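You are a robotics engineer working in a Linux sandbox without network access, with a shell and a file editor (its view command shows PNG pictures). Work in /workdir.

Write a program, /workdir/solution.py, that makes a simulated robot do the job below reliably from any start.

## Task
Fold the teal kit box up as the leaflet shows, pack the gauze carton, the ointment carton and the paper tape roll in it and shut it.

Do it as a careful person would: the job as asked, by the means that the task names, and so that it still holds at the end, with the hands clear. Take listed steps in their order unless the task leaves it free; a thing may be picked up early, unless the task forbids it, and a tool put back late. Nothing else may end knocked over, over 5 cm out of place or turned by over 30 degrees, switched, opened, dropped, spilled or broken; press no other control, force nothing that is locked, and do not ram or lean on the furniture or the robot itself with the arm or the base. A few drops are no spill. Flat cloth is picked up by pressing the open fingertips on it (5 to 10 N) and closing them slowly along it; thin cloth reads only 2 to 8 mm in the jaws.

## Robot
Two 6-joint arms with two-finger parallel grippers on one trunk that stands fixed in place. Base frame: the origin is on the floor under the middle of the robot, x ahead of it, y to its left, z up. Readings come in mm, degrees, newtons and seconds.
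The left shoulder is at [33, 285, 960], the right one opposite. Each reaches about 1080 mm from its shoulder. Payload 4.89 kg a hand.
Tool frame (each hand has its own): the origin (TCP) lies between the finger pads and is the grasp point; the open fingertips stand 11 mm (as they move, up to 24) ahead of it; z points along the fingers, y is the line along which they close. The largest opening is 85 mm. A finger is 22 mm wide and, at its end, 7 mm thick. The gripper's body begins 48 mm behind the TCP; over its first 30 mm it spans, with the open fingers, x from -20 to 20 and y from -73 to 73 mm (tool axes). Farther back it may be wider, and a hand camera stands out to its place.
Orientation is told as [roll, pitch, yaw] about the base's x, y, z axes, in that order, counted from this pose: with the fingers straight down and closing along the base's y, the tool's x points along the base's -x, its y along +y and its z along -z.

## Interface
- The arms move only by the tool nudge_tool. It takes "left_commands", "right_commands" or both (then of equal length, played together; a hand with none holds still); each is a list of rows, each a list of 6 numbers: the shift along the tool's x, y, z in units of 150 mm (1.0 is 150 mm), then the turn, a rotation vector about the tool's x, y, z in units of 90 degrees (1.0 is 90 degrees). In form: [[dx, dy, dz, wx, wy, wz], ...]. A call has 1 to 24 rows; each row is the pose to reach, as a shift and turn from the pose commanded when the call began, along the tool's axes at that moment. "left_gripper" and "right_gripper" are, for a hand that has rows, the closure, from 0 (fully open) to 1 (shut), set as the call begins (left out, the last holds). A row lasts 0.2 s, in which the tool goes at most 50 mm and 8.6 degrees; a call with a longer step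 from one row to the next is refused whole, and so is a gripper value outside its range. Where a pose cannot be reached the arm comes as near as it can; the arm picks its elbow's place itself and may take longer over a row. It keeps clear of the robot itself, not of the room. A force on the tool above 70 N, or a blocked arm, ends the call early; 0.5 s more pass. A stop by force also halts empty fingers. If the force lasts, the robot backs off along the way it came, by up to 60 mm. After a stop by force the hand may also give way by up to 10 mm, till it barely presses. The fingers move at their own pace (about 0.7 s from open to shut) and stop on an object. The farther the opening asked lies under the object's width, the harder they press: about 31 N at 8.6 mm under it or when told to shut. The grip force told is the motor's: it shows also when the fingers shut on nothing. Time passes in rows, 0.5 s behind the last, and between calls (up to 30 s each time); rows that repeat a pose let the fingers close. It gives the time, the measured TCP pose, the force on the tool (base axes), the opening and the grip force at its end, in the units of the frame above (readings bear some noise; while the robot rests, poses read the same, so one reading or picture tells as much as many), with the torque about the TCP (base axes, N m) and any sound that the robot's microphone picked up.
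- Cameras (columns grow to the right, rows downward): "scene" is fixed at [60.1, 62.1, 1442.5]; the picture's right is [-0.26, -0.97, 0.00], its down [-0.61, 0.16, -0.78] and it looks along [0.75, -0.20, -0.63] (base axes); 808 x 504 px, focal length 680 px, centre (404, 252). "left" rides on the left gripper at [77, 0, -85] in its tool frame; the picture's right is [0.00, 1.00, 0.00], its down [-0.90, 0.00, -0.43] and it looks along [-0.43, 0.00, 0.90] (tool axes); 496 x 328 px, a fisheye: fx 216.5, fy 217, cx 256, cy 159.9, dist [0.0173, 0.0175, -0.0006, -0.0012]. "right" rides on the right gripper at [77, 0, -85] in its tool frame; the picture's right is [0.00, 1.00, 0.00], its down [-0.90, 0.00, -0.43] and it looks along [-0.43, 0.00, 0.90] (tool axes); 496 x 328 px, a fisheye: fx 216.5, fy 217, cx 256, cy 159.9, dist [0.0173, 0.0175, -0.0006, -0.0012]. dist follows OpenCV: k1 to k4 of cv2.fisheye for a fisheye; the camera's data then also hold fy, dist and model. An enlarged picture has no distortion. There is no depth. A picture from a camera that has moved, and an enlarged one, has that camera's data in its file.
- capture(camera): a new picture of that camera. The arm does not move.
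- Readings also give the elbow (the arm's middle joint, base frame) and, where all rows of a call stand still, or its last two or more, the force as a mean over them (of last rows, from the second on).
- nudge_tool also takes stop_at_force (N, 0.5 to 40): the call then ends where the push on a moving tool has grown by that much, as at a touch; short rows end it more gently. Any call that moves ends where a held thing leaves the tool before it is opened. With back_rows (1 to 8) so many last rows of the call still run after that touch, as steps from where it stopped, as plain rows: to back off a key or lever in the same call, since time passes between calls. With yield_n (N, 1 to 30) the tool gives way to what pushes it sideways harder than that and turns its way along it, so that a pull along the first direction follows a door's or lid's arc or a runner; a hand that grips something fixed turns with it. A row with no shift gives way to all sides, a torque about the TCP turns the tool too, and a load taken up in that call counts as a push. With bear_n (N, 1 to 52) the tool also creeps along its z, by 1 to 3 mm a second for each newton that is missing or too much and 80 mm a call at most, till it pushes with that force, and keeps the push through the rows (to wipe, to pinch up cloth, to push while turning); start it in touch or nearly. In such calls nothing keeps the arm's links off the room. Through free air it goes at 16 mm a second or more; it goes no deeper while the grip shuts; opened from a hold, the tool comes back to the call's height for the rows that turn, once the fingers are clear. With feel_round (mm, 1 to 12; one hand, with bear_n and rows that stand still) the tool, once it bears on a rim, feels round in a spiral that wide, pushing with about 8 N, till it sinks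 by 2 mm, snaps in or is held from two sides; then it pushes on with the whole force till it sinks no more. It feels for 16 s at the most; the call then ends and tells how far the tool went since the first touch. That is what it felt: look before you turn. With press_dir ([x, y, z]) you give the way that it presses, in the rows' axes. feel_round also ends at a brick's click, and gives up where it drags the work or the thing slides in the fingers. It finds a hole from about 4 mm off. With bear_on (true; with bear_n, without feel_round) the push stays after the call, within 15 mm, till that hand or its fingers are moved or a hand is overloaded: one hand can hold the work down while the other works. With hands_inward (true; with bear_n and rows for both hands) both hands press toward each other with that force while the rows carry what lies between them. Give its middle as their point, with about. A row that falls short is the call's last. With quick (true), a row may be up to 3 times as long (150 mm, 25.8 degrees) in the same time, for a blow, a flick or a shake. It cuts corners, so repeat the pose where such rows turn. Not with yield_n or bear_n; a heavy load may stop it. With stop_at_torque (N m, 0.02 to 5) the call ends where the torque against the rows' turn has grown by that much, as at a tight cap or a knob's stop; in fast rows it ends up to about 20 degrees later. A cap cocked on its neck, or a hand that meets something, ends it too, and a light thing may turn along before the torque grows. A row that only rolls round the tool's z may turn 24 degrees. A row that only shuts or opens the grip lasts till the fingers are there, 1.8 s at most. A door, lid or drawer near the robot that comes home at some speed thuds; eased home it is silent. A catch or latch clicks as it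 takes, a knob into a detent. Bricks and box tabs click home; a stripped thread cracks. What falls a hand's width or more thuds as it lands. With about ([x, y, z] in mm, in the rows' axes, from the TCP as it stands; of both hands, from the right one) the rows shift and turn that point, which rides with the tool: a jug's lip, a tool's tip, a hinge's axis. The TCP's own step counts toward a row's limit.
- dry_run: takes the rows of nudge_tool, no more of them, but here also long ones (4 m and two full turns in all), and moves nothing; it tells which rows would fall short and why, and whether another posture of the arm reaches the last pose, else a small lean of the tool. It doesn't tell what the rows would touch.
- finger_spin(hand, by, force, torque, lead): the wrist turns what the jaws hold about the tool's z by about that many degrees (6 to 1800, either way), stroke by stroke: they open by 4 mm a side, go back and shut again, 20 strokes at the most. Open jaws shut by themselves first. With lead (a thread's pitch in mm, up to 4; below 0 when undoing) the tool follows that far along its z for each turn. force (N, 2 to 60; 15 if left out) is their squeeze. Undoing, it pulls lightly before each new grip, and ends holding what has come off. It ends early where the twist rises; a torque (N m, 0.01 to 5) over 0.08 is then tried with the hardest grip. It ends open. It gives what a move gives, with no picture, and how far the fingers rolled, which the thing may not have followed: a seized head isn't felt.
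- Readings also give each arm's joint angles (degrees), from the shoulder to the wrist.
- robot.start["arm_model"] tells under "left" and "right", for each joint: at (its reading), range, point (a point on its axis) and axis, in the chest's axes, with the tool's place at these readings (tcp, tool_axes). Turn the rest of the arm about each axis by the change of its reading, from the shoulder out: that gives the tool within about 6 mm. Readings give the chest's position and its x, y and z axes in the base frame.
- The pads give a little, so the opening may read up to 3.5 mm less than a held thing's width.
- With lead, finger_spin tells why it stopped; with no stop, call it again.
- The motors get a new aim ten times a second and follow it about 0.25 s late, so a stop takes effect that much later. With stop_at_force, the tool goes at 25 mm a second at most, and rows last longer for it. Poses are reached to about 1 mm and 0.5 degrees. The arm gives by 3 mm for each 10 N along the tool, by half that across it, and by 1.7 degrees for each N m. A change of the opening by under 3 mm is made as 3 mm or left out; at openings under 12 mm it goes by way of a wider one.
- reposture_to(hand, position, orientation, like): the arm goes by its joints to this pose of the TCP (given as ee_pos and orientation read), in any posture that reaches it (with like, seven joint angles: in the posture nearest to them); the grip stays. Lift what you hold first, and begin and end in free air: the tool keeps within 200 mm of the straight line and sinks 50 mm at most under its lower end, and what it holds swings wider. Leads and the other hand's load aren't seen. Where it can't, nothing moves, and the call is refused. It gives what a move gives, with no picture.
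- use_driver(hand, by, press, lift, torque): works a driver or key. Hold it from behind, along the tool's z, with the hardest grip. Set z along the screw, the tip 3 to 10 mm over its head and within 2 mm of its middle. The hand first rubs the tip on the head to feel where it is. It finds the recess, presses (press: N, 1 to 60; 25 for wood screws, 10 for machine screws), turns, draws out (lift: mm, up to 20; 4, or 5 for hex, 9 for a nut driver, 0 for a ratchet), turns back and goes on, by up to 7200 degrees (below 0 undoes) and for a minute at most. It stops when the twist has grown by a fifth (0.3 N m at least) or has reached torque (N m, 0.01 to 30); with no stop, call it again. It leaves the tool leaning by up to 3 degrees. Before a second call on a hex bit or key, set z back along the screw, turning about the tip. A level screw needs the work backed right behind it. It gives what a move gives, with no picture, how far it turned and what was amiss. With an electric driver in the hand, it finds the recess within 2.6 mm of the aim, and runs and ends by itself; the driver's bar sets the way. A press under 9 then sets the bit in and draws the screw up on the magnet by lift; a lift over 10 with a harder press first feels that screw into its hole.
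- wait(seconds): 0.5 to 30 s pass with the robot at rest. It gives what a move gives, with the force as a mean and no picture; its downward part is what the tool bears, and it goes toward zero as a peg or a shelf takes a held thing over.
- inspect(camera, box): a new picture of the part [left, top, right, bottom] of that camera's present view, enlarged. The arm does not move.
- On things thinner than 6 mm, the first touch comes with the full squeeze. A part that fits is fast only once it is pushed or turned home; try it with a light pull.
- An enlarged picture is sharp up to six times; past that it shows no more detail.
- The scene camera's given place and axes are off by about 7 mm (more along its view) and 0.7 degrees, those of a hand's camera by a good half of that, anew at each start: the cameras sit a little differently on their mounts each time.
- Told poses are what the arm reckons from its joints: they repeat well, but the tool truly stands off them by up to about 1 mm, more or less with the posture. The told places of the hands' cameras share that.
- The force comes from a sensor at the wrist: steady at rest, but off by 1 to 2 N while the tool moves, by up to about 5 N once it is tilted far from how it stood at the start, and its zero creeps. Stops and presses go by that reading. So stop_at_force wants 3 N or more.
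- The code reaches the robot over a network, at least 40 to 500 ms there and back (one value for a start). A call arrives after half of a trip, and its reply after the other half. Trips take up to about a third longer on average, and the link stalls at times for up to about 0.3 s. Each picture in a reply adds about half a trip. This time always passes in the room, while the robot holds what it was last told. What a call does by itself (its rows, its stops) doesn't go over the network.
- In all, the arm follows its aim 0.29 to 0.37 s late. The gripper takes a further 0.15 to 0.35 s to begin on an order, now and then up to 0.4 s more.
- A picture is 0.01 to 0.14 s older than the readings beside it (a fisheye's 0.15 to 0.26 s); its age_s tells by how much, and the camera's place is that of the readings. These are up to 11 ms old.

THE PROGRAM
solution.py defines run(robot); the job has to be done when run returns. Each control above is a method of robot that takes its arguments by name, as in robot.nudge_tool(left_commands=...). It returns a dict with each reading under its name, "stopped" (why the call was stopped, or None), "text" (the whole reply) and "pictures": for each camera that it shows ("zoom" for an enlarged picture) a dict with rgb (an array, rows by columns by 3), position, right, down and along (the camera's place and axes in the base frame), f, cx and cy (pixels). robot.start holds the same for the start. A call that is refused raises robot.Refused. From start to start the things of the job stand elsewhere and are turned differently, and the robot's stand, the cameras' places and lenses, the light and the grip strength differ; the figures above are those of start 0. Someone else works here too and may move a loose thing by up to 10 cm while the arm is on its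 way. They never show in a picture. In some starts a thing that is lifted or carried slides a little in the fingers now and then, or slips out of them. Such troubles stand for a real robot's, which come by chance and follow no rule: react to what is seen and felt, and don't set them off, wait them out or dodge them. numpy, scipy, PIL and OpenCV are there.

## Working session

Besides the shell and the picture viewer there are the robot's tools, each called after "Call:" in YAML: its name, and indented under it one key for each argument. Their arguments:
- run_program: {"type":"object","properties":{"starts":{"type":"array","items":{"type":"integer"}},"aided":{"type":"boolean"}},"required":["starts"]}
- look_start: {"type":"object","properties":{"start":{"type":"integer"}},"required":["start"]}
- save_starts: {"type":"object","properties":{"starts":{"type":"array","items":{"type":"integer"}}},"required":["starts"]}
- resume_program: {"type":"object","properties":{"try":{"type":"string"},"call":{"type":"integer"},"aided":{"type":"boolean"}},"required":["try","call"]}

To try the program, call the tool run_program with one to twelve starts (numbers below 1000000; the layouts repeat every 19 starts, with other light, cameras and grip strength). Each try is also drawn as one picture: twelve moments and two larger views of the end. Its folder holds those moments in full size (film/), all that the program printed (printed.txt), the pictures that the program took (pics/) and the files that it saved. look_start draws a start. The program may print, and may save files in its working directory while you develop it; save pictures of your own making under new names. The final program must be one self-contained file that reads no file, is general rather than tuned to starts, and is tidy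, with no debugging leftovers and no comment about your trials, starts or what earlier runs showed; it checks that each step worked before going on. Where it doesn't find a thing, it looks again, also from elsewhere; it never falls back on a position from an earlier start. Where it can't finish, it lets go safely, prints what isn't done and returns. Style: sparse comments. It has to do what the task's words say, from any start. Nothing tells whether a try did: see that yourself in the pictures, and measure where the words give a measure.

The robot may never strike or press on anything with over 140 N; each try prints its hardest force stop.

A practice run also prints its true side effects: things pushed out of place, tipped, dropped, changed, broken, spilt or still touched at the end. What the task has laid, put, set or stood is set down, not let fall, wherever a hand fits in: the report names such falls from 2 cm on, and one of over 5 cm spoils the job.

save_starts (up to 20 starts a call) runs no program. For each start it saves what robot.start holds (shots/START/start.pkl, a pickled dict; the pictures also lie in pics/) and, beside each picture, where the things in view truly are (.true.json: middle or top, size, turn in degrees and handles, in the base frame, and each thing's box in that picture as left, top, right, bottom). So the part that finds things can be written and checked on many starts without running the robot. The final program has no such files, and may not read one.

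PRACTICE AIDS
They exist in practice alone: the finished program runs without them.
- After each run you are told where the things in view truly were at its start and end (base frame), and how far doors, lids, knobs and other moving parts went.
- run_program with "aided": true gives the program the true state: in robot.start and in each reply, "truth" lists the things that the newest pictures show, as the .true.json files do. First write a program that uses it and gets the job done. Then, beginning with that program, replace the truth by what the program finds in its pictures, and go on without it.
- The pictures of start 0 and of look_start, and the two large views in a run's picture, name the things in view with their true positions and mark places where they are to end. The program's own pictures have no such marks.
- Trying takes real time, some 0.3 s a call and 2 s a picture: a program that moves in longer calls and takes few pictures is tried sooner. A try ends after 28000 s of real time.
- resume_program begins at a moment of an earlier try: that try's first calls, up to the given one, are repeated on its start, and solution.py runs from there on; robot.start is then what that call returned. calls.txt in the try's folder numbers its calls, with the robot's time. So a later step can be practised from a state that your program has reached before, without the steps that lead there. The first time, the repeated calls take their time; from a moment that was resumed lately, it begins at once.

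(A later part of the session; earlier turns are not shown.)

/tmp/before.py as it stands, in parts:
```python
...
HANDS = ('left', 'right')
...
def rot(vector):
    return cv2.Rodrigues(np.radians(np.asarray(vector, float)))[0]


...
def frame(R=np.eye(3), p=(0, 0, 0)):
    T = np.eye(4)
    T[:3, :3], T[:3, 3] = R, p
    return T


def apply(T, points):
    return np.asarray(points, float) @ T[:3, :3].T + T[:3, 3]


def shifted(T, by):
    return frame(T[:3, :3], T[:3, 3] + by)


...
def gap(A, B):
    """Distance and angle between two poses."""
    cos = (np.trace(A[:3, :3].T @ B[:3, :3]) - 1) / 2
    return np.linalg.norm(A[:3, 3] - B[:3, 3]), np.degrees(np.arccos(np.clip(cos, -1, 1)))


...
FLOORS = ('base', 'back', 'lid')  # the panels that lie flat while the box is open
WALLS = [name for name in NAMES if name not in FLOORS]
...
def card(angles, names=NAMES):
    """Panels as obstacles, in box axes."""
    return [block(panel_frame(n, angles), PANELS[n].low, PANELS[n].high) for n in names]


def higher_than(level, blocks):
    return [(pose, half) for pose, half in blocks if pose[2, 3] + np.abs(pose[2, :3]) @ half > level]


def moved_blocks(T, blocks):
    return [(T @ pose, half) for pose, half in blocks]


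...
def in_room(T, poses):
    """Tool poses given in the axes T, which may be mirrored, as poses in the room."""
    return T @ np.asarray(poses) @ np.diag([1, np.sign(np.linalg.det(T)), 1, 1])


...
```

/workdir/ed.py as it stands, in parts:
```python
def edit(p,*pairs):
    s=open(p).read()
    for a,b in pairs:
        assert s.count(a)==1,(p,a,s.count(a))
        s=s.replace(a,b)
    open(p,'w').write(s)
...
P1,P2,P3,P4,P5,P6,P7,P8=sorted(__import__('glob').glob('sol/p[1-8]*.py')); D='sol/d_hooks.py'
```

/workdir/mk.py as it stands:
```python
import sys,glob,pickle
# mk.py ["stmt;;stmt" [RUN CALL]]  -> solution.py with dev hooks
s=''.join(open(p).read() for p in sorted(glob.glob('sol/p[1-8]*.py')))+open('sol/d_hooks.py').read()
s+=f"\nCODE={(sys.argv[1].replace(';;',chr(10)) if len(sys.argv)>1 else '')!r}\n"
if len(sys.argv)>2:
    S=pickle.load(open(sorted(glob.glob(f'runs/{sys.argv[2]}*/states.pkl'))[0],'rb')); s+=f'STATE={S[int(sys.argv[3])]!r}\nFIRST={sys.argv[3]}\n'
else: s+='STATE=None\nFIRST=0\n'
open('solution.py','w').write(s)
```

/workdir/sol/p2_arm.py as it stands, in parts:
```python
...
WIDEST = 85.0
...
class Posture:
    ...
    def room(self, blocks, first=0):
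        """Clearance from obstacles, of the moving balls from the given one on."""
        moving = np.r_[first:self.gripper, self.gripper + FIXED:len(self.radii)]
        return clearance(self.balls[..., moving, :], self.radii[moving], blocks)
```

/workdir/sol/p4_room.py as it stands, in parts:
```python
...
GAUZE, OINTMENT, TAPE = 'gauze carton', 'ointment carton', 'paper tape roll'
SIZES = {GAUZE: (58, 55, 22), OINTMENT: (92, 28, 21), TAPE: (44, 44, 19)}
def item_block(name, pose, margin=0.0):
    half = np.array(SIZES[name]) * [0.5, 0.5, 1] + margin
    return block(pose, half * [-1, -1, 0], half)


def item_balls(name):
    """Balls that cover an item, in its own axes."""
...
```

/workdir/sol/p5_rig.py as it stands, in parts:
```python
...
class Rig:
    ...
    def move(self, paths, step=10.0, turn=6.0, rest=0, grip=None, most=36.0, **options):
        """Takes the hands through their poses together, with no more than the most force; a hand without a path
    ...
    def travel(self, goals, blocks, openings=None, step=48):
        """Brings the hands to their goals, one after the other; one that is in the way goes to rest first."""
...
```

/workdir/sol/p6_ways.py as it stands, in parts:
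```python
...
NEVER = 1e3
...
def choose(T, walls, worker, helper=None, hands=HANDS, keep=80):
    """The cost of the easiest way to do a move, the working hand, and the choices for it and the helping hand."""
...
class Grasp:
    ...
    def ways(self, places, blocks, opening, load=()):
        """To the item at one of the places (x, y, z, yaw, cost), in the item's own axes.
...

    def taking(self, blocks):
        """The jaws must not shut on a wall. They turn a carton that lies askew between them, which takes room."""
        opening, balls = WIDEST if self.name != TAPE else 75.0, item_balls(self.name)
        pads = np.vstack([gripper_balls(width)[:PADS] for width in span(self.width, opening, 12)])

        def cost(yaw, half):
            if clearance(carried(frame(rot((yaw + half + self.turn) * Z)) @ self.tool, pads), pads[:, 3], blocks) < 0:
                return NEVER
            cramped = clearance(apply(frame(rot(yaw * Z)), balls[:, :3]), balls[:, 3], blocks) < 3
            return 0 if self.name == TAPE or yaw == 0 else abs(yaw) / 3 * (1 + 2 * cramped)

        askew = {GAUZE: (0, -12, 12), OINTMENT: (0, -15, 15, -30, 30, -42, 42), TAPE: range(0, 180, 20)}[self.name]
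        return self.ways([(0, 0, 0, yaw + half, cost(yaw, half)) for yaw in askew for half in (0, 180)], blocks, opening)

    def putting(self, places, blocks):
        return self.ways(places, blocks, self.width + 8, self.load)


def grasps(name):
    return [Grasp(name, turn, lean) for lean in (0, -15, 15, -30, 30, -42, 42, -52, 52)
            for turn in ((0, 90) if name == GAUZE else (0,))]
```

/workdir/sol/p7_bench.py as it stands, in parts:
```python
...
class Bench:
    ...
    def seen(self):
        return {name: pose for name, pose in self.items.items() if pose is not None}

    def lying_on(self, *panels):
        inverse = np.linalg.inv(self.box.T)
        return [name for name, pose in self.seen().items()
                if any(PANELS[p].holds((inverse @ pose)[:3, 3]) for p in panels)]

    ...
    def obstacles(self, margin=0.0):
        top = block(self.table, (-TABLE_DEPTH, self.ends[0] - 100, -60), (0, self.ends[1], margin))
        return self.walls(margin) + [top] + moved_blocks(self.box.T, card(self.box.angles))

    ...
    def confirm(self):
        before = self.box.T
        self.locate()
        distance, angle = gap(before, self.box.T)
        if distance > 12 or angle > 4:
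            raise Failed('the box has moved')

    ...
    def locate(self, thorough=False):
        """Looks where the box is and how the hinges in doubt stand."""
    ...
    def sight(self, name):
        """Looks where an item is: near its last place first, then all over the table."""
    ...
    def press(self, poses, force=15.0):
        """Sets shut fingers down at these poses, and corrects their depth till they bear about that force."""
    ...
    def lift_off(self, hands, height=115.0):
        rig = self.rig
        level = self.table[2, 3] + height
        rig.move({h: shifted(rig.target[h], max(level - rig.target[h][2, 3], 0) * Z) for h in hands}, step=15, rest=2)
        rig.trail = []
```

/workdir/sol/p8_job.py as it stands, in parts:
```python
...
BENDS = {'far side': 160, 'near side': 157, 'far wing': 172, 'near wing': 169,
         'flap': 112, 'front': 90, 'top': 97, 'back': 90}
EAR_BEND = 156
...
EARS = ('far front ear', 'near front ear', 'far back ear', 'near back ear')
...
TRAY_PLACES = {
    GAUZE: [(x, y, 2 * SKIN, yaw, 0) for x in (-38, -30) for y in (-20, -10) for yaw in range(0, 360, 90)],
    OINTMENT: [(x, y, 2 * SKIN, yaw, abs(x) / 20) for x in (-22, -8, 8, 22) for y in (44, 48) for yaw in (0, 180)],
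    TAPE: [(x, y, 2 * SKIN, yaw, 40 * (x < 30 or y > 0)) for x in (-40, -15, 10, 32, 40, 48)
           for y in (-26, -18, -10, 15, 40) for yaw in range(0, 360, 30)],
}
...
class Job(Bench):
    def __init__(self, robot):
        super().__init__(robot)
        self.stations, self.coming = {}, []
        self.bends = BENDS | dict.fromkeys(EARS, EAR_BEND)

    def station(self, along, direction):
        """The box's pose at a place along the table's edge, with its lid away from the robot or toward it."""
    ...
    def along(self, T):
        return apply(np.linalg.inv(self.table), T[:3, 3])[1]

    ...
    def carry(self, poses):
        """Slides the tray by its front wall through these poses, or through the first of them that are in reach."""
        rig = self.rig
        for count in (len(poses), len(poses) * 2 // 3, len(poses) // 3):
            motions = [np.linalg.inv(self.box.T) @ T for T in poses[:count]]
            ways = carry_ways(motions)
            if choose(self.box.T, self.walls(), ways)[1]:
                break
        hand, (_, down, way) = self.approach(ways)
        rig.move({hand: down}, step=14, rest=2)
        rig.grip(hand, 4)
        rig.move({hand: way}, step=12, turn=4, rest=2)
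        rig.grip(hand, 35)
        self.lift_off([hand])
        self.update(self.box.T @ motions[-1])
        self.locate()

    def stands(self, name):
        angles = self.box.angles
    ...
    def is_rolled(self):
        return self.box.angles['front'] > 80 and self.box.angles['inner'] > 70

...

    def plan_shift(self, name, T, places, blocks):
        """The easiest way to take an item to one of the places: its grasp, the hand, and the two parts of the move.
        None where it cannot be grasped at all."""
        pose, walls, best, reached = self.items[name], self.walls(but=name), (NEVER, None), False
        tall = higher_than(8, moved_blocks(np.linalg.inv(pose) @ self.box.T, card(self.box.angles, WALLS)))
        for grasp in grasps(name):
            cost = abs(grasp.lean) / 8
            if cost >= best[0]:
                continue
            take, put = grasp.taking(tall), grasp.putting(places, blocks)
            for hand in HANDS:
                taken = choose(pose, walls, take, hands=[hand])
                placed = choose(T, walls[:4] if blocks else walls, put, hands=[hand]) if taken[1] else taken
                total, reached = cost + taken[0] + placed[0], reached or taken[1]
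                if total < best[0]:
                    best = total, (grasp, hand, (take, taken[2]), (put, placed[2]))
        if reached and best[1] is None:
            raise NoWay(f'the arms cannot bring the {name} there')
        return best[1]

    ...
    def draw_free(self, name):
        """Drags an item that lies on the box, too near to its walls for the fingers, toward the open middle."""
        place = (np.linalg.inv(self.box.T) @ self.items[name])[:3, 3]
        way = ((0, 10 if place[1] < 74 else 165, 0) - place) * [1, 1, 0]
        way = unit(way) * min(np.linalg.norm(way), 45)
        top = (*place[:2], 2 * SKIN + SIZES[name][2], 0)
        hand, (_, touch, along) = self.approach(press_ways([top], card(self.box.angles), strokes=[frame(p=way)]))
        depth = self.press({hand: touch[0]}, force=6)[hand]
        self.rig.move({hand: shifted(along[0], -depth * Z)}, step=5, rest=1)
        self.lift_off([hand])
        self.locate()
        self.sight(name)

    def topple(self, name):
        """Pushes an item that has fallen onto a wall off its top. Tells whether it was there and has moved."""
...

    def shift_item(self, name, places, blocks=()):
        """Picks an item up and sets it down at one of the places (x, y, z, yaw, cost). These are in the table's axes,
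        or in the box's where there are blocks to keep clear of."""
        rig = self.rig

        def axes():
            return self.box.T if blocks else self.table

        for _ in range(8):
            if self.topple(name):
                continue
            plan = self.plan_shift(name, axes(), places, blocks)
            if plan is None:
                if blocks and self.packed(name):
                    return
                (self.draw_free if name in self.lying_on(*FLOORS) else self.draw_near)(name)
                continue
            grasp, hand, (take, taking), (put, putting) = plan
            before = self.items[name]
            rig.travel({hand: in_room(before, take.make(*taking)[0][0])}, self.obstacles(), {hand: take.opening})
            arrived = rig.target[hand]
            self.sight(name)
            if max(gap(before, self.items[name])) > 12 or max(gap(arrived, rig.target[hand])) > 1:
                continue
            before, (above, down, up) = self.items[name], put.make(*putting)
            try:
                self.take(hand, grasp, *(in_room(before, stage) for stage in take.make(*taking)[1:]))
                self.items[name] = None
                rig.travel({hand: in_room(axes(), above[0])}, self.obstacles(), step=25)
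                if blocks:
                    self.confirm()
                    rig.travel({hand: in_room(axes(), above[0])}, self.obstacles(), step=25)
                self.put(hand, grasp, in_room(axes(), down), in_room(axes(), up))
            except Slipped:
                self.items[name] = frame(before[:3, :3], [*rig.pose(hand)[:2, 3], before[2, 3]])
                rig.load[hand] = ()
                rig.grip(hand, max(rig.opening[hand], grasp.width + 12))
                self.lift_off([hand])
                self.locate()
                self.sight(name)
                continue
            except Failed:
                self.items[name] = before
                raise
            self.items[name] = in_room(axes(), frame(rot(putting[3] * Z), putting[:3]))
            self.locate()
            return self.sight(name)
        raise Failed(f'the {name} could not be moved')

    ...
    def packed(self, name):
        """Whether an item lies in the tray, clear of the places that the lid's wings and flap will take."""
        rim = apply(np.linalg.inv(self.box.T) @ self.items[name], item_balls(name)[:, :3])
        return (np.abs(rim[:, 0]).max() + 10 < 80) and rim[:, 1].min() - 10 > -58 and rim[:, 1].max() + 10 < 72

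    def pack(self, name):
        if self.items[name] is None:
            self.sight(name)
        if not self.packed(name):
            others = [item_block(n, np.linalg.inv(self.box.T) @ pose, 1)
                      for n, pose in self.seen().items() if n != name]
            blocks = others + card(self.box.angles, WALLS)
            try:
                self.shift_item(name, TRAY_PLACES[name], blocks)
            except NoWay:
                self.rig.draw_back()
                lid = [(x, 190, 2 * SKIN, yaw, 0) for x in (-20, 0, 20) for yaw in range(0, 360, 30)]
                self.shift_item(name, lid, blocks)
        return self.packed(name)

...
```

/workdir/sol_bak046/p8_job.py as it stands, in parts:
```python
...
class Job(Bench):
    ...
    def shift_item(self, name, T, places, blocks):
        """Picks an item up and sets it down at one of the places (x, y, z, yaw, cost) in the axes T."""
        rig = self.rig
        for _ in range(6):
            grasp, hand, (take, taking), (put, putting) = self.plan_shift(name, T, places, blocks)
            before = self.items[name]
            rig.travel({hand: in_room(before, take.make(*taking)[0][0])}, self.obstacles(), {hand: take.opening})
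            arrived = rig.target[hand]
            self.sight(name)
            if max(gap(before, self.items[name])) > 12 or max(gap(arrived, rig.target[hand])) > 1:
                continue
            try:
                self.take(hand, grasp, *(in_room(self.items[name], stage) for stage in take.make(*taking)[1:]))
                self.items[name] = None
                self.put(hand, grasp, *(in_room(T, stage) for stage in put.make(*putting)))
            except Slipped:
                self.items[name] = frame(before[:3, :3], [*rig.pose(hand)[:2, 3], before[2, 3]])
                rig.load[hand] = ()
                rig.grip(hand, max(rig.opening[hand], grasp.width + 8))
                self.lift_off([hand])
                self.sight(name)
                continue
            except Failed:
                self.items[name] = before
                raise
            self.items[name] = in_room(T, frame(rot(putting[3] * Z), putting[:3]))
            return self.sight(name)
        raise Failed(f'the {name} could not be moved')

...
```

```bash
cd /workdir && cat sol/p4_room.py; sed -n 1,290p sol/p5_rig.py
```

```text
# ---------------------------------------------------------------- the room

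def plane(T, xs, ys):
    """The points of a raster in the plane of T, by x and y."""
    return apply(T, grid(xs, ys, [0])).reshape(len(xs), len(ys), 3)


def darkening(views, T, xs, ys, width):
    """How steeply the table's plane darkens along x and y, as a mean over the views; teal does not count."""
    total, count = 0, 0.5
    for view in views:
        rgb = view.sample(plane(T, xs, ys))
        light = np.where(tealness(rgb) < 0.02, np.log(rgb[..., 0] + rgb[..., 1] + 10), np.nan)
        slope = -np.stack(np.gradient(cv2.GaussianBlur(light, (0, 0), width)), -1)
        size = np.linalg.norm(slope, axis=-1, keepdims=True)
        total = total + np.nan_to_num(slope / (size + 0.04 / width))
        count = count + np.isfinite(size)
    return total / count ** 0.7


def strongest_line(views, T, xs, ys, turns=(0,), width=1):
    """The line across x at which the plane darkens most: its strength, and axes that have it as their y."""
    points, slope, best = grid(xs, ys), darkening(views, T, xs, ys, width).reshape(-1, 2), []
    for turn in turns:
        across, along = rot(turn * Z)[:2, :2].T
        score = np.maximum(slope @ across - np.abs(slope @ along), 0)
        sums = np.histogram(points @ across, xs - (xs[1] - xs[0]) / 2, weights=score)[0]
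        sums = np.convolve(sums, [0.5, 1, 0.5], 'same')
        best.append((sums.max(), turn, xs[sums.argmax()]))
    strength, turn, distance = max(best)
    return strength, T @ frame(rot(turn * Z)) @ frame(p=distance * X)


def find_edge(box, views):
    """The table's axes: the origin on its front edge, x off that edge, y along it away from the robot."""
    lines = [strongest_line(views, box.T @ frame(np.diag([side, 1, 1]), 45 * Y), np.arange(60, 340, 4.0),
                            np.arange(-480, 480, 4.0), np.arange(-42, 42, 0.5)) for side in (1, -1)]
    T = max(lines, key=lambda line: line[0])[1]
    T = strongest_line(views, T, np.arange(-24, 24.0), np.arange(-400, 400.0), np.arange(-2, 2, 0.1), 2)[1]
    return T @ np.diag([1, np.sign(T[:3, 1] @ T[:3, 3]), 1, 1])


def find_ends(T, views, things):
    """Where along the edge the table ends, beyond the points of the things on it."""
    ends = []
    for sign in (-1, 1):
        first = (sign * apply(np.linalg.inv(T), things)[:, 1]).max() + 15
        line = strongest_line(views, T @ frame(np.column_stack([sign * Y, -X, Z])),
                              np.arange(first, first + 360, 4.0), np.arange(20, 500, 4.0))[1]
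        ends.append(apply(np.linalg.inv(T), line[:3, 3])[1])
    return ends


LEAFLET = (324, 420)  # up its slope and across
LEAFLET_LEAN = 35


def find_leaflet(T, views):
    """The leaflet's axes: the origin in the middle of its foot, x up its slope, z out of its face."""
    foot = strongest_line(views, T, np.arange(-460, -260, 3.0), np.arange(-360, 360, 3.0), np.arange(-6, 6, 0.5))[1]
    F = foot @ frame(rot([0, -90 - LEAFLET_LEAN, 0]) @ np.diag([1, 1, -1]))
    xs, ys, wide = np.arange(6, LEAFLET[0], 5.0), np.arange(-500, 500, 5.0), LEAFLET[1] // 5
    sides = darkening(views, F, xs, ys, 1)[..., 1].mean(0)
    teal = np.mean([tealness(view.sample(plane(F, xs, ys))) > 0.08 for view in views], (0, 1))
    score = np.convolve(teal, np.ones(wide + 1), 'valid') / teal.sum() + sides[wide:] - sides[:-wide]
    return F @ frame(p=ys[score.argmax() + wide // 2] * Y)


GAUZE, OINTMENT, TAPE = 'gauze carton', 'ointment carton', 'paper tape roll'
SIZES = {GAUZE: (58, 55, 22), OINTMENT: (92, 28, 21), TAPE: (44, 44, 19)}


def item_block(name, pose, margin=0.0):
    half = np.array(SIZES[name]) * [0.5, 0.5, 1] + margin
    return block(pose, half * [-1, -1, 0], half)


def item_balls(name):
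    """Balls that cover an item, in its own axes."""
    length, width, height = SIZES[name]
    if name == TAPE:
        return np.array([(*(13 * rot(turn * Z)[0, :2]), height / 2, 9.5) for turn in range(0, 360, 45)])
    spots = grid(span(10 - length / 2, length / 2 - 10, 14), span(10 - width / 2, width / 2 - 10, 14), [height / 2])
    return np.c_[spots, np.full(len(spots), 10.5)]


def ring_mean(image, inner, outer, step):
    axis = step * np.arange(-int(outer / step), int(outer / step) + 1)
    radius = np.hypot(*np.meshgrid(axis, axis))
    kernel = ((radius >= inner) & (radius <= outer)).astype(np.float32)
    known = cv2.filter2D(np.isfinite(image).astype(np.float32), -1, kernel)
    total = cv2.filter2D(np.nan_to_num(image).astype(np.float32), -1, kernel)
    return np.where(known > 0.8 * kernel.sum(), total / np.maximum(known, 1), np.nan)


def tints(rgb, ground):
    """Logarithms of red, green and blue against the usual colour of the ground."""
    ground = ground[np.isfinite(ground[..., 0])]
    plain = ground[tealness(ground) < 0.05]
    usual = np.median(plain if len(plain) > 10 else np.vstack([ground, [120, 105, 85]]), 0)
    return np.moveaxis(np.log((rgb + 8) / (usual + 8)), -1, 0)


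def likeness(name, rgb, step):
    """How much each place of a top view looks like the middle of this item; about 1 where it is."""
    r, g, b = tints(rgb, rgb)
    if name == TAPE:
        hole, ring, around = (ring_mean(b + r, *radii, step) for radii in ((0, 10), (14.5, 20.5), (25, 31)))
        return np.minimum(0.6 * (ring - hole), 1.25 * (ring - around) + 0.5)
    tint = b - g - 0.45 * (g - r) - 0.17 if name == GAUZE else r - g - 0.06 - np.maximum(g - b, 0)
    return ring_mean(np.clip(tint / 0.12, 0, 1), 0, 26 if name == GAUZE else 18, step)


def spot_item(name, views, T, xs, ys, most=1):
    """The likeliest place of an item that lies on the plane of T, and how sure that is."""
    points = plane(T, xs, ys)
    maps = np.array([likeness(name, view.sample(points + SIZES[name][2] * Z), xs[1] - xs[0]) for view in views])
    score = np.nansum(np.clip(maps, -0.2, most), 0) / (np.isfinite(maps).sum(0) + 0.4)
    return points.reshape(-1, 3)[score.argmax()], score.max()


def fit_carton(name, views, place):
    """The pose at which the carton's silhouette stands out best from its ground."""
    length, width, height = SIZES[name]
    rim = np.array([row for s in (-0.5, 0.5) for t in np.linspace(-0.42, 0.42, 12)
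                    for row in ((t * length, s * width, 0, 0, 2 * s, 0), (s * length, t * width, 0, 2 * s, 0, 0))])
    around = place + 70 * np.array([rot(turn * Z)[0] for turn in range(0, 360, 6)])
    grounds = [(view, view.sample(around)) for view in views if view.shows(view.project(around)).sum() > 15]

    def contrast(view, ground, points):
        rgb = view.sample(points)
        r, g, b = tints(rgb, ground)
        return np.minimum(np.abs(r - g) + np.abs(b - g) + np.maximum(b, 0), 0.35) * (tealness(rgb) < 0.12)

    yaw, passes = 0, ((range(0, 180, 6), 40, 4, 4), (range(-6, 7, 2), 5, 1, 2), (range(-2, 3), 1, 0.5, 1.2))
    for turns, radius, step, band in passes:
        places, best = place + grid(*[span(-radius, radius, step)] * 2, [0]), []
        for turn in turns:
            R = rot((yaw + turn) * Z)
            points, normals, score = rim[:, :3] @ R.T, rim[:, 3:] @ R.T, np.zeros(len(places))
            for view, ground in grounds:
                facing = (dot(normals, view.eye() - place - points) > 0)[:, None]
                inner = points + np.where(facing, band * (Z - 0.5 * normals), height * Z - band * normals)
                outer = points + np.where(facing, 0, height * Z) + band * normals
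                score += np.nansum(contrast(view, ground, places[:, None] + inner)
                                   - contrast(view, ground, places[:, None] + outer), 1)
            best.append((score.max(), yaw + turn, tuple(places[score.argmax()])))
        _, yaw, place = max(best)
        place = np.array(place)
    return frame(rot(yaw * Z), place)


def find_item(name, views, T, xs, ys):
    """The pose of an item on the plane of T, or None."""
    place, sure = spot_item(name, views, T, xs, ys)
    if sure < 0.2:
        return None
    if name == TAPE:
        return frame(p=spot_item(name, views, frame(p=place), *[np.arange(-42, 43.0)] * 2, most=5)[0])
    return fit_carton(name, views, place)
# ---------------------------------------------------------------- moving

GRIP_STEP = 3.0  # the fingers close on a carton in steps this small, so as not to dent it
FELT = 3.0  # the least grip force that tells of a thing between them


def rest_pose(hand, blocks):
    """A high pose, as far out of the scene camera's way as the room allows."""
    poses = chain(hand, np.array([(pan, -22.0, 104, 82, 90, 0) for pan in (-20, -10, 0, 10)]))[0]
    return poses[np.minimum(Posture(hand, poses, WIDEST).room(blocks), 60).argmax()]


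class Slipped(Failed):
    """A held thing left the fingers."""


class Rig:
    """The robot's controls, in poses of the room."""

    def __init__(self, robot):
        self.robot, self.reading = robot, robot.start
        self.aim = {h: self.pose(h) for h in HANDS}
        self.target = dict(self.aim)
        self.opening = {h: min(self.width(h), WIDEST) for h in HANDS}
        self.load = {h: () for h in HANDS}
        self.heard, self.trail = '', []
        self.errors = {camera: np.zeros(6) for camera in ('scene', *HANDS)}
        self.first_pose = dict(self.aim)
        self.first_view = {c: self.view(c, robot.start['pictures'].get(c) or robot.capture(camera=c)['pictures'][c])
                           for c in self.errors}

    def pose(self, hand):
        R = Rotation.from_euler('xyz', self.reading[hand + '_orientation'], degrees=True).as_matrix()
        return frame(R @ DOWN, self.reading[hand + '_ee_pos'])

    def force(self, hand):
        return np.array(self.reading[hand + '_force'], float)

    def width(self, hand):
        return self.reading[hand + '_grip_width']

    def squeeze(self, hand):
        return self.reading[hand + '_grip_force']

    def listen(self, reply):
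        self.heard += ' '.join(line for line in reply['text'].splitlines() if line.startswith('heard'))
        return reply

    def note(self, reply):
        self.reading = reply
        return self.listen(reply)

    def wait(self, seconds):
        self.note(self.robot.wait(seconds=seconds))

    def view(self, camera, picture):
        arms = [Posture(h, self.pose(h), min(self.width(h), WIDEST), self.load[h]) for h in HANDS]
        balls = np.vstack([MAST] + [np.c_[arm.balls, arm.radii + 3] for arm in arms])
        return View(camera, picture, self.pose(camera)[:3, :3] if camera in HANDS else np.eye(3), self.errors, balls)

    def look(self, camera, points=None):
        """A picture; with points, enlarged on them, or None where they are out of sight."""
        if points is None:
            return self.view(camera, self.listen(self.robot.capture(camera=camera))['pictures'][camera])
        lens = self.first_view[camera]
        if camera in HANDS:
            points = apply(self.first_pose[camera] @ np.linalg.inv(self.pose(camera)), points)
        pixels = lens.project(points)
        pixels = pixels[lens.inside(pixels)]
        if len(pixels) < 4:
            return None
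        size = lens.size
        middle, half = (pixels.max(0) + pixels.min(0)) / 2, np.ptp(pixels, axis=0) / 2 + 12
        if (half > 0.36 * size).any():
            return self.look(camera)
        half = size * max((half / size).max(), 0.125)
        middle = np.clip(middle, half, size - half)
        reply = self.robot.inspect(camera=camera, box=[int(v) for v in (*(middle - half), *(middle + half))])
        return self.view(camera, self.listen(reply)['pictures']['zoom'])

    def rows(self, keys, step, turn):
        """Key poses of both hands, filled in so that no step is too long, each with its key's number."""
        rows, last = [], self.aim
        for number, key in enumerate(keys):
            count = max(1, *(int(np.ceil(np.max(np.divide(gap(last[h], key[h]), (step, turn))))) for h in HANDS))
            rows += [(number, {h: blend(last[h], key[h], (k + 1) / count) for h in HANDS}) for k in range(count)]
            last = key
        return rows

    def move(self, paths, step=10.0, turn=6.0, rest=0, grip=None, most=36.0, **options):
        """Takes the hands through their poses together, with no more than the most force; a hand without a path
        keeps its target. Tells whether it ended at a touch."""
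        paths = {h: np.reshape(paths.get(h, self.target[h]), (-1, 4, 4)) for h in HANDS}
        count = max(map(len, paths.values())) + rest
        keys = [{h: path[min(k, len(path) - 1)] for h, path in paths.items()} for k in range(count)]
        self.target = dict(keys[-1])
        passed = [dict(self.aim)]
        self.trail.append((passed, {h: self.opening[h] for h in grip or ()}))
        self.opening.update(grip or {})
        grips = {h + '_gripper': float(1 - opening / WIDEST) for h, opening in (grip or {}).items()}
        rows, stops = self.rows(keys, step, turn), 0
        while rows:
            part, rows = rows[:24], rows[24:]
            commands = {}
            for h in HANDS:
                steps = [np.linalg.inv(self.aim[h]) @ row[h] for _, row in part]
                commands[h + '_commands'] = [[*(S[:3, 3] / 150), *(rotvec(S[:3, :3]) / 90)] for S in steps]
            stop = self.note(self.robot.nudge_tool(**commands, **grips, **options))['stopped']
            self.aim, grips = dict(part[-1][1]), {}
            if not stop:
                short = dict(re.findall(r'(left|right) hand out of reach[^:]*: row (\d+)', self.reading['text']))
                passed += [row for _, row in part[:min((int(number) - 1 for number in short.values()), default=None)]]
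                self.settle(short)
                if max(np.linalg.norm(self.force(h)) for h in HANDS) > most:
                    self.target = dict(self.aim)
                    raise Failed('a hand met something hard')
                continue
            done = min(int(re.search(r'row (\d+)|$', stop).group(1) or 1), len(part))
            self.aim = {h: self.pose(h) for h in HANDS}
            off = [sum(sum(gap(row[h], self.aim[h])) for h in HANDS) for _, row in part[:done]]
            passed += [row for _, row in part[:np.argmin(off)]]
            stops += 1
            if 'left the tool' in stop and not any(map(len, self.load.values())) and stops < 5:
                rows = self.rows(keys[part[done - 1][0]:], step, turn)
                continue
            self.target = dict(self.aim)
            if 'as was asked' in stop:
                return True
            raise (Slipped if 'left the tool' in stop else Failed)(stop.split(';')[0])
        return False

    def draw_back(self):
        """Undoes all moves since the empty hands were last in free air; a held thing goes back to its place."""
        trail = self.trail[::-1]
        try:
            for passed, openings in trail:
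                self.move({h: [row[h] for row in passed[::-1]] for h in HANDS}, step=25, turn=8, rest=1, most=np.inf)
                for hand, opening in openings.items():
                    self.load[hand] = self.load[hand] if opening <= self.opening[hand] else ()
                    self.grip(hand, opening)
        finally:
            self.trail = []

    def grip(self, hand, opening):
        if abs(opening - self.opening[hand]) > 0.5:
            self.move({}, rest=4, grip={hand: opening})

    def check_grip(self, hand):
        """The fingers close a little further before they count as empty."""
        if self.squeeze(hand) < FELT:
            self.grip(hand, self.opening[hand] - GRIP_STEP)
            self.trail.pop()
        if self.squeeze(hand) < FELT:
            raise Slipped('the fingers are empty')

    def settle(self, hands):
        """In free air, or where an arm has fallen short, the measured pose is what counts as commanded."""
        for hand in hands:
            distance, angle = gap(self.aim[hand], self.pose(hand))
            self.aim[hand] = self.pose(hand)
            if distance > 15 or angle > 6:
                self.target = dict(self.aim)
                raise NoWay(f'the {hand} hand did not get to its place')

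    def posture(self, hand, poses=None):
        return Posture(hand, self.target[hand] if poses is None else poses, self.opening[hand], self.load[hand])

    def route(self, hand, start, goal, other, blocks, plain):
        """A path from pose to pose that keeps clear of the blocks and the other arm."""
        other = self.posture(OTHER[hand], other)

        def room(poses):
            arm = self.posture(hand, poses)
            return np.minimum(np.minimum(arm.room(blocks), arm.own_room()),
                              ball_gaps(arm.balls, arm.shy_radii, other.balls, other.shy_radii) - 10)

        def free(poses):
            away = np.linalg.norm(poses[:, None, :3, 3] - ends[:, :3, 3], axis=-1)
            return room(poses) >= np.minimum(22, (room_at_ends - 4 + 0.15 * away).min(1))

        ends = np.array([start, goal])
        room_at_ends = room(ends)
        paths = trial_paths(hand, ends, None if plain else free) if room_at_ends[1] > -3 else ()
        return next((thinned(poses) for poses in paths if free(poses).all()), None)

    def travel(self, goals, blocks, openings=None, step=48):
        """Brings the hands to their goals, one after the other; one that is in the way goes to rest first."""
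        empty = not any(map(len, self.load.values()))
        for hand, opening in (openings or {}).items():
            self.grip(hand, min(opening, self.opening[hand]))
        for hand in HANDS:
            idle, other = hand not in goals, OTHER[hand]
            if idle and other in goals:
                arms = self.posture(hand), self.posture(other, goals[other])
                if ball_gaps(arms[0].balls, arms[0].radii, arms[1].balls, arms[1].radii) < 130:
                    goals = goals | {hand: rest_pose(hand, blocks)}
        goals = [(h, T) for h, T in goals.items() if max(gap(self.target[h], T)) > 0.5]
        asides = [[]] + [[(h, rest_pose(h, blocks))] for h in HANDS]
        asides += [asides[1] + asides[2], asides[2] + asides[1]]
        named = dict(goals)
        for plain, aside, order in itertools.product((True, False), asides, itertools.permutations(goals)):
            poses, legs = dict(self.target), []
            for hand, goal in aside + list(order):
                path = self.route(hand, poses[hand], goal, poses[OTHER[hand]], blocks, plain)
                if path is None:
                    break
                poses[hand] = goal
                legs.append((hand, path))
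            else:
                for hand, path in legs:
                    self.trail = [] if empty else self.trail
                    self.move({hand: path}, step=step, turn=8.4, rest=2)
                    self.settle([hand])
                for hand, opening in (openings or {}).items():
                    self.grip(hand, opening)
                self.trail = [] if empty else self.trail
                return
        raise NoWay(f"no free way for the {' and '.join(named)} hand")


PACE = np.array([1, 1, 1, 0.6, 0.6, 0.3])  # how much each joint's turn moves the arm


def small_steps(*stations):
    """Joint angles in small steps, from the first of these through the others."""
    return np.vstack([np.linspace(a, b, int(np.abs((b - a) * PACE).max() / 1.5) + 2)[1:]
                      for a, b in zip(stations, stations[1:])])


def trial_paths(hand, ends, free):
    """Paths between two poses within the joints' ranges, the plainest first; with a test for free poses, also a
    roundabout one."""
    first, last = joints(hand, ends)
    low, high = np.min([JOINT_LOW, first, last], 0) - 2, np.max([JOINT_HIGH, first, last], 0) + 2
    count = int(np.max(np.divide(gap(*ends), (12, 3)))) + 2
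    straight = np.array([blend(*ends, t) for t in np.linspace(0, 1, count)])
    q = joints(hand, straight)
    if ((q > low) & (q < high)).all() and np.abs(np.diff(q, axis=0)).max() < 8:
        yield straight[1:]
    for lifts in sorted(itertools.product((0, 50, 110, 190), repeat=2), key=sum):
        lifted = joints(hand, np.array([shifted(pose, lift * Z) for pose, lift in zip(ends, lifts)]))
        lifted[:, 2] = np.maximum(lifted[:, 2], np.minimum([first[2], last[2]], 15))
        if ((lifted > low) & (lifted < high)).all():
            yield chain(hand, small_steps(first, *lifted, last))[0]
    low, high = np.maximum(low, np.minimum(first, last) - 45), np.minimum(high, np.maximum(first, last) + 45)
    stations = free and roundabout(first, last, low, high, lambda angles: free(chain(hand, angles)[0]))
    if stations:
        yield chain(hand, small_steps(*stations))[0]


def roundabout(first, last, low, high, free):
    """Stations of a way by the joints: free strokes branch out from both ends till they meet."""
    random, trees = np.random.default_rng(0), ([[first]], [[last]])

    def grow(tree, goal):
        branch = min(tree, key=lambda known: np.linalg.norm((known[-1] - goal) * PACE))
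        way = small_steps(branch[-1], goal)
        count = np.argmin([*free(way), False])
        if count:
            tree.append(branch + [way[count - 1]])
        return count == len(way)

    for k in range(200):
        one, other = trees[k % 2], trees[1 - k % 2]
        grow(one, random.uniform(low, high))
        if grow(other, one[-1][-1]):
            left, stations = trees[0][-1][1:] + trees[1][-1][::-1], [first]
            while left:
                skip = max([0] + [n for n, q in enumerate(left) if free(small_steps(stations[-1], q)).all()])
                stations, left = stations + [left[skip]], left[skip + 1:]
            return stations
    return None


def thinned(poses):
    """As few of the poses as keep each step within one row."""
    kept = [poses[0]]
    for pose, following in zip(poses, poses[1:]):
        distance, angle = gap(kept[-1], following)
        if distance > 42 or angle > 8:
            kept.append(pose)
    return np.array(kept + [poses[-1]])
```

```bash
cd /workdir && cp -r sol sol_bak070 && cat ed.py && cat > /tmp/e1.py <<'EOF'
from ed import *
edit(P8,
('''    def plan_shift(self, name, T, places, blocks):
        """The easiest way to take an item to one of the places: its grasp, the hand, and the two parts of the move.
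        None where it cannot be grasped at all."""
        pose, walls, best, reached = self.items[name], self.walls(but=name), (NEVER, None), False
        tall = higher_than(8, moved_blocks(np.linalg.inv(pose) @ self.box.T, card(self.box.angles, WALLS)))
        for grasp in grasps(name):
            cost = abs(grasp.lean) / 8
            if cost >= best[0]:
                continue
            take, put = grasp.taking(tall), grasp.putting(places, blocks)
            for hand in HANDS:
                taken = choose(pose, walls, take, hands=[hand])
                placed = choose(T, walls[:4] if blocks else walls, put, hands=[hand]) if taken[1] else taken
''','''    def place_axes(self, in_box):
        return self.box.T if in_box else self.table

    def plan_shift(self, name, places, in_box):
        """The easiest way to take an item to one of the places: its grasp, the hand, and the two parts of the move.
        None where it cannot be grasped at all."""
        pose, walls, best, reached = self.items[name], self.walls(but=name), (NEVER, None), False
        others = [item_block(n, np.linalg.inv(self.box.T) @ T, 1) for n, T in self.seen().items() if n != name]
        sides, in_tray = card(self.box.angles, WALLS), self.is_rolled() and name in self.lying_on('base')
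        around = higher_than(8, moved_blocks(np.linalg.inv(pose) @ self.box.T, sides + others if in_tray else sides))
        for grasp in grasps(name):
            cost = abs(grasp.lean) / 8
            if cost >= best[0]:
                continue
            take, put = grasp.taking(around, in_tray), grasp.putting(places, others + sides if in_box else ())
            for hand in HANDS:
                placed = taken = choose(pose, walls, take, hands=[hand])
                if taken[1]:
                    placed = choose(self.place_axes(in_box), walls[:4] if in_box else walls, put, hands=[hand])
'''),
('''        place = (np.linalg.inv(self.box.T) @ self.items[name])[:3, 3]
        way = ((0, 10 if''','''        rig, place = self.rig, (np.linalg.inv(self.box.T) @ self.items[name])[:3, 3]
        way = ((0, 10 if'''),
('''        depth = self.press({hand: touch[0]}, force=6)[hand]
        self.rig.move({hand: shifted(along[0], -depth * Z)}, step=5, rest=1)
        self.lift_off([hand])
        self.locate()
        self.sight(name)
''','''        rig.move({hand: shifted(touch[0], 35 * Z)}, step=15, rest=2)
        if rig.move({hand: shifted(touch[0], -5 * Z)}, step=2, stop_at_force=4):
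            rise = rig.pose(hand)[2, 3] - touch[0][2, 3]
            depth = self.press({hand: shifted(touch[0], rise * Z)}, force=6)[hand]
            rig.move({hand: shifted(along[0], (rise - depth) * Z)}, step=5, rest=1)
        self.lift_off([hand])
        self.take_stock(name)

    def take_stock(self, name):
        """Looks for the box, for an item that has moved, and for those on the box that it may have shoved."""
        self.locate()
        for other in self.lying_on(*FLOORS):
            if other != name:
                with contextlib.suppress(Failed):
                    self.sight(other)
        self.sight(name)
'''),
('''        self.lift_off([hand])
        self.locate()
        self.sight(name)
        return gap(before''','''        self.lift_off([hand])
        self.take_stock(name)
        return gap(before'''),
('''    def shift_item(self, name, places, blocks=()):
        """Picks an item up and sets it down at one of the places (x, y, z, yaw, cost). These are in the table's axes,
        or in the box's where there are blocks to keep clear of."""
        rig = self.rig

        def axes():
            return self.box.T if blocks else self.table

        for _ in range(8):
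            if self.topple(name):
                continue
            plan = self.plan_shift(name, axes(), places, blocks)
            if plan is None:
                if blocks and self.packed(name):
                    return
''','''    def shift_item(self, name, places, in_box=False):
        """Picks an item up and sets it down at one of the places (x, y, z, yaw, cost) of the table or the box."""
        rig = self.rig
        for _ in range(8):
            if self.topple(name):
                continue
            plan = self.plan_shift(name, places, in_box)
            if plan is None:
                if in_box and all(map(self.packed, SIZES)):
                    return
'''),
('''                rig.travel({hand: in_room(axes(), above[0])}, self.obstacles(), step=25)
                if blocks:
                    self.confirm()
                    rig.travel({hand: in_room(axes(), above[0])}, self.obstacles(), step=25)
                self.put(hand, grasp, in_room(axes(), down), in_room(axes(), up))
            except Slipped:
''','''                rig.travel({hand: in_room(self.place_axes(in_box), above[0])}, self.obstacles(), step=25)
                if in_box:
                    self.confirm()
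                    rig.travel({hand: in_room(self.box.T, above[0])}, self.obstacles(), step=25)
                T = self.place_axes(in_box)
                self.put(hand, grasp, in_room(T, down), in_room(T, up))
            except Slipped as trouble:
                print(f'The {name} has to be taken anew: {trouble}.')
'''),
('''                self.lift_off([hand])
                self.locate()
                self.sight(name)
                continue
''','''                self.lift_off([hand])
                self.take_stock(name)
                continue
'''),
('''            self.items[name] = in_room(axes(), frame(rot(putting[3] * Z), putting[:3]))
''','''            self.items[name] = in_room(T, frame(rot(putting[3] * Z), putting[:3]))
'''),
('''        rim = apply(np.linalg.inv(self.box.T) @ self.items[name], item_balls(name)[:, :3])
''','''        if self.items[name] is None:
            return False
        rim = apply(np.linalg.inv(self.box.T) @ self.items[name], item_balls(name)[:, :3])
'''),
('''        if self.items[name] is None:
            self.sight(name)
        if not self.packed(name):
            others = [item_block(n, np.linalg.inv(self.box.T) @ pose, 1)
                      for n, pose in self.seen().items() if n != name]
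            blocks = others + card(self.box.angles, WALLS)
            try:
                self.shift_item(name, TRAY_PLACES[name], blocks)
''','''        if self.shunned or self.items[name] is None:
            self.take_stock(name)
        if not self.packed(name):
            try:
                self.shift_item(name, TRAY_PLACES[name], in_box=True)
'''),
('''                self.shift_item(name, lid, blocks)
''','''                self.shift_item(name, lid, in_box=True)
'''),
)
edit(P6,
('''    def taking(self, blocks):
        """The jaws must not shut on a wall. They turn a carton that lies askew between them, which takes room."""
        opening, balls = WIDEST if self.name != TAPE else 75.0, item_balls(self.name)
''','''    def taking(self, blocks, narrow):
        """The jaws must not shut on a wall. They turn a carton that lies askew between them, which takes room."""
        opening, balls = self.width + 14 if narrow else WIDEST if self.name != TAPE else 75.0, item_balls(self.name)
'''),
('''        return self.ways([(0, 0, 0, yaw + half, cost(yaw, half)) for yaw in askew for half in (0, 180)], blocks, opening)
''','''        askew = askew[:3] if narrow and self.name != TAPE else askew
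        return self.ways([(0, 0, 0, yaw + half, cost(yaw, half)) for yaw in askew for half in (0, 180)],
                         blocks, opening)
'''))
EOF
PYTHONPATH=. python /tmp/e1.py; sed -n 1,130p sol/d_hooks.py; grep -n "taking\|plan_shift" t_*.py | head
```

```text
def edit(p,*pairs):
    s=open(p).read()
    for a,b in pairs:
        assert s.count(a)==1,(p,a,s.count(a))
        s=s.replace(a,b)
    open(p,'w').write(s)
def between(p,a,b):
    s=open(p).read(); i=s.index(a); return s[i:s.index(b,i)] if b else s[i:]
P1,P2,P3,P4,P5,P6,P7,P8=sorted(__import__('glob').glob('sol/p[1-8]*.py')); D='sol/d_hooks.py'
# ---- dev hooks
import pickle,time,traceback
np.set_printoptions(suppress=True,precision=1,linewidth=200)
TRUTH={}; RIG=[]; SHOWGRIP=False; LOG=open('log.txt','w',buffering=1)
def log(*a): print(*a,file=LOG)
def GAP(d):
    A=[Posture(h,frame(Rotation.from_euler('xyz',d[h+'_orientation'],degrees=True).as_matrix()@DOWN,d[h+'_ee_pos']),min(85,d[h+'_grip_width'])) for h in HANDS]
    G=np.linalg.norm(A[0].balls[:,None]-A[1].balls,axis=-1)-A[0].radii[:,None]-A[1].radii; i,k=np.unravel_index(G.argmin(),G.shape)
    return f'gap {G.min():.0f} {i-A[0].gripper},{k-A[1].gripper} own {A[0].own_room():.0f} {A[1].own_room():.0f}'
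class Spy:
    def __init__(s,r): s.r=r; s.n=0; s.start=r.start; s.take(r.start); s.Refused=r.Refused
    def take(s,d):
        t=d.get('truth') or []
        if isinstance(t,dict): t=t.get('things',t)
        for x in t: TRUTH[x['name']]=x
        return d
    def __getattr__(s,name):
        def call(**k):
            s.n+=1; d=s.take(getattr(s.r,name)(**k))
            if d.get('stopped') and 'as was asked' not in d['stopped']: log('  STOP',s.n,d['stopped'][:70])
            for l in d['text'].splitlines():
                if l.startswith('heard'): log('  ',s.n,l[:50])
                if 'out of reach' in l: log('  REACH',s.n,l[:200],GAP(d))
            if name=='nudge_tool':
                for h in HANDS:
                    if h+'_gripper' in k and RIG and SHOWGRIP: log('   grip',s.n,h[0],round(85*(1-k[h+'_gripper']),1),d[h+'_grip_width'],d[h+'_grip_force'])
                F=[np.linalg.norm(d[h+'_force']) for h in HANDS]
                if max(F)>32: log('   force',s.n,np.array(d['left_force']),np.array(d['right_force']))
            return d
        return call
def true_angles(box):
    near,far=('right','left') if np.linalg.det(box.T)>0 else ('left','right')
    key={'front':'front wall','top':'wall top','inner':'inner wall','back':'back wall','lid':'lid'}
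    out={}
    for n in NAMES[1:]:
        k=key.get(n,n.replace('near',near).replace('far',far).replace('wing','lid wing'))
        t=TRUTH.get('teal kit box '+k) if n!='flap' else next((v for m,v in TRUTH.items() if 'flap' in m),None)
        if t and 'now' in t: out[n]=t['now']
    return out
def short(n): return ''.join(w[0] for w in n.split()) if ' ' in n else n
def _report(self,box,spread,hinges,found,total,attempt):
    t=TRUTH.get('teal kit box'); A=true_angles(box) if t else {}
    e=f"err {box.T[:2,3]-t['centre'][:2]} {wrap(heading(box.T[:3,1])-90-t['yaw']):.1f}" if t else ''
    L=np.linalg.inv(self.table)@box.T
    log(f' {self.rig.robot.n} see{attempt or ""} {L[0,3]:.0f},{L[1,3]:.0f},{wrap(heading(L[:3,0])):.1f}',e,f'{found/max(total,1):.2f}/{total} sd{spread.max():.1f}',
        *[f"{short(h)}={box.angles[h]:.0f}"+(f"({A[h]:.0f})" if h in A else '') for h in box.angles if h in hinges or (abs(A.get(h,box.angles[h])-box.angles[h])>5)])
Bench.report=_report
Job.note_trouble=lambda self,e: log(' TROUBLE',self.rig.robot.n,type(e).__name__,str(e)[:70],'in',*[f.name for f in traceback.extract_tb(e.__traceback__) if f.name!='g'][-4:])
def _ri(self,name):
    P=self.items[name]; t=TRUTH.get(name); L=np.linalg.inv(self.box.T)@P
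    log(f' {self.rig.robot.n} {name[:5]} box {L[0,3]:.0f},{L[1,3]:.0f},{wrap(heading(L[:3,0]),180):.0f}',f"err {P[:2,3]-t['centre'][:2]} {wrap(heading(P[:3,0])-t['yaw'],90):.0f} z{t['centre'][2]:.0f} t{t.get('tilt',0)}" if t else '')
Bench.report_item=_ri
_pics=Bench.pictures; _better=Bench.better_pictures
def _dumping(f):
    def g(self,points):
        V=f(self,points)
        if DUMP: pickle.dump(([dict(v.__dict__,rgb=v.rgb.round().astype(np.uint8),pixels=None) for v in V],self.box.T,self.box.angles,dict(TRUTH)),open(f'v{self.rig.robot.n:03d}.pkl','wb'))
        return V
    return g
Bench.pictures=_dumping(_pics); Bench.better_pictures=_dumping(_better); DUMP=True
_plan=Bench.plan
def _planned(self,*a,**k):
    P=_plan(self,*a,**k); log('   plan',*[f'{h[0]}{[round(float(v)) for v in c]}'.replace(' ','') for h,_,c in P]); return P
Bench.plan=_planned
_ps=Job.plan_shift
def _pls(self,*a,**k):
    P=_ps(self,*a,**k)
    if P is None: return P
    log('   plan',P[1][0],'turn',P[0].turn,'lean',P[0].lean,*[[round(float(v)) for v in c[1]] for c in P[2:]]); return P
Job.plan_shift=_pls
_st=Job.plan_stations
def _pst(self):
    inv=np.linalg.inv(self.table)
    log('room: edge',self.table[:3,3],round(heading(self.table[:3,1]),1),'ends',np.round(self.ends),'leaflet',apply(inv,self.leaflet[:3,3]).round(),'box',apply(inv,self.box.T[:3,3]).round(),{n[0]:apply(inv,P[:3,3])[:2].round().tolist() for n,P in self.seen().items()})
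    for n in self.seen(): _ri(self,n)
    _st(self); log('stations',*[f'{short(n)}:{self.along(self.stations[n]):.0f}' for n in STEPS],'d',self.direction(self.box.T))
Job.plan_stations=_pst
STATES={}
def dump(j): return dict(T=j.box.T,angles=j.box.angles,table=j.table,ends=j.ends,leaflet=j.leaflet,items=j.items,errors=j.rig.errors,bends=j.bends,stations=j.stations,coming=j.coming,opening=j.rig.opening,target=j.rig.target)
def plain(v): return {k:plain(x) for k,x in v.items()} if isinstance(v,dict) else np.round(v,5).tolist() if v is not None else None
def restore(j,d):
    j.box=Box(np.array(d['T']),d['angles']); j.table=np.array(d['table']); j.ends=d['ends']; j.leaflet=np.array(d['leaflet'])
    j.items={k:None if v is None else np.array(v) for k,v in d['items'].items()}; j.bends.update({k:v for k,v in d['bends'].items() if k in j.bends}); j.rig.opening.update(d['opening'])
    j.stations={k:np.array(T) for k,T in d['stations'].items()}; j.coming=[np.array(T) for T in d['coming']]
    for k,v in d['errors'].items(): j.rig.errors[k][:]=v
def traced(cls,name):
    f=getattr(cls,name)
    def g(self,*a,**k):
        STATES[self.rig.robot.n]=plain(dump(self)) if self.table is not None else None
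        pickle.dump(STATES,open('states.pkl','wb'))
        log(f'#{self.rig.robot.n} {name}',*[x if isinstance(x,str) else round(x) for x in a if isinstance(x,(str,int,float))])
        return f(self,*a,**k)
    setattr(cls,name,g)
for _n in ('plan_stations','drag','fold','lay_lid_flat','roll_over','carry','shut','shift_item','draw_near','draw_free','change_station','push_in','let_go'):
    if hasattr(Job,_n): traced(Job,_n)
_settle=Rig.settle
def _settled(self,hands):
    for h in hands:
        d,a=gap(self.pose(h),self.aim[h])
        if d>4 or a>2: log('   SHORT',self.robot.n,h,round(d),round(a),'q',np.array(self.reading[h+'_joint angles']),'want',joints(h,self.target[h]))
    _settle(self,hands)
Rig.settle=_settled
_check=Rig.check_grip
def _checked(self,h):
    log('   holds',self.robot.n,round(self.opening[h],1),self.width(h),self.squeeze(h)); return _check(self,h)
Rig.check_grip=_checked
_run=run
def run(robot):
    r=Spy(robot); r.n+=FIRST
    try:
        if not CODE: _run(r)
        else:
            j=Job(r)
            if STATE: restore(j,STATE)
            try: exec(CODE,globals()|{'j':j,'robot':r})
            finally: STATES[r.n]=j.box and plain(dump(j)); pickle.dump(STATES,open('states.pkl','wb'))
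    except Exception: print(traceback.format_exc()[-400:]); log(traceback.format_exc()); robot.capture(camera='scene')
    t=TRUTH.get('teal kit box')
    if t: log('#',r.n,'end',{short(k):round(v) for k,v in true_angles(Box(np.eye(4))).items()})
def watch(j,keys,points=None):
    """dev: after every move, log true angles, tool poses and forces in box axes"""
    rig=j.rig; mv=rig.move; T=j.box.T; L=np.linalg.inv(T)
    def g(paths,*a,**k):
        try: return mv(paths,*a,**k)
        finally:
            rig.look('scene',apply(T,grid((-95,95),(-130,0),(0,90)) if points is None else points)); A=true_angles(j.box); tb=TRUTH['teal kit box']
            log(' w',rig.robot.n,*[f'{short(k)}{A.get(k,-99):.0f}' for k in keys],*[f"{h[0]}{apply(L@rig.pose(h),(0,0,tip_lead(rig.width(h)))).round().astype(int).tolist()}F{(rig.force(h)@T[:3,:3]).round().astype(int).tolist()}w{rig.width(h):.0f}/{rig.reading[h+'_grip_force']:.0f}".replace(' ','') for h in (paths or HANDS)],'box',apply(L,tb['centre'])[:2].round(),round(wrap(tb['yaw']+90-heading(T[:3,1]))))
    rig.move=g
```

```bash
cd /workdir && cat > /tmp/e2.py <<'EOF'
from ed import *
edit(P8,
('''        if self.shunned or self.items[name] is None:
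''','''        if self.stale or self.items[name] is None:
'''),
('''            except Failed:
                self.items[name] = before
                raise
''','''            except Failed:
                self.items[name], self.stale = before, True
                raise
'''),
('''                    self.sight(other)
        self.sight(name)
''','''                    self.sight(other)
        self.sight(name)
        self.stale = False
'''),
('''        self.bends = BENDS | dict.fromkeys(EARS, EAR_BEND)
''','''        self.bends = BENDS | dict.fromkeys(EARS, EAR_BEND)
        self.stale = False  # whether items may have been shoved since they were seen
'''))
EOF
PYTHONPATH=. python /tmp/e2.py; grep -h "DROPPED" runs/069*/log.txt runs/070*/log.txt | head -20; grep -n "box " runs/064_start55/log.txt | grep -E "gauze|ointm|paper" | tail -8; export OMP_NUM_THREADS=1; python mk.py "DROPS={'g':[(52,-45,20)],'o':[(-30,-10,10)],'p':[(55,-50,0)]};;$(cat drop.txt)" 064_start55 375
```

```text
   DROPPED at -75 190 10
   DROPPED at -66 200 25
   DROPPED at -60 60 0
   DROPPED at -10 285 10
   DROPPED at -68 62 30
   DROPPED at -66 200 25
   DROPPED at -55 75 70
   DROPPED at -55 190 85
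   DROPPED at -20 -5 20
106: 447 gauze box -30,-19,-89 err [ 0.  -0.4] 1 z754
109: 451 ointm box -17,624,-56 err [-0.8  1.3] 0 z750
116: 505 ointm box -8,44,-1 err [-0.9 -0.4] 0 z753
119: 510 paper box -325,-150,-46 err [-0.6 -0.2] 11 z749
124: 532 paper box 41,-10,-30 err [ 0.3 -1.3] 11 z752
125: 535 gauze box -30,-19,-89 err [-0.7  0. ] 2 z754
126: 538 ointm box -8,46,-3 err [ 0.4 -0.6] -3 z753
127: 541 paper box 41,-10,-30 err [ 0.3 -1.3] 11 z752
```

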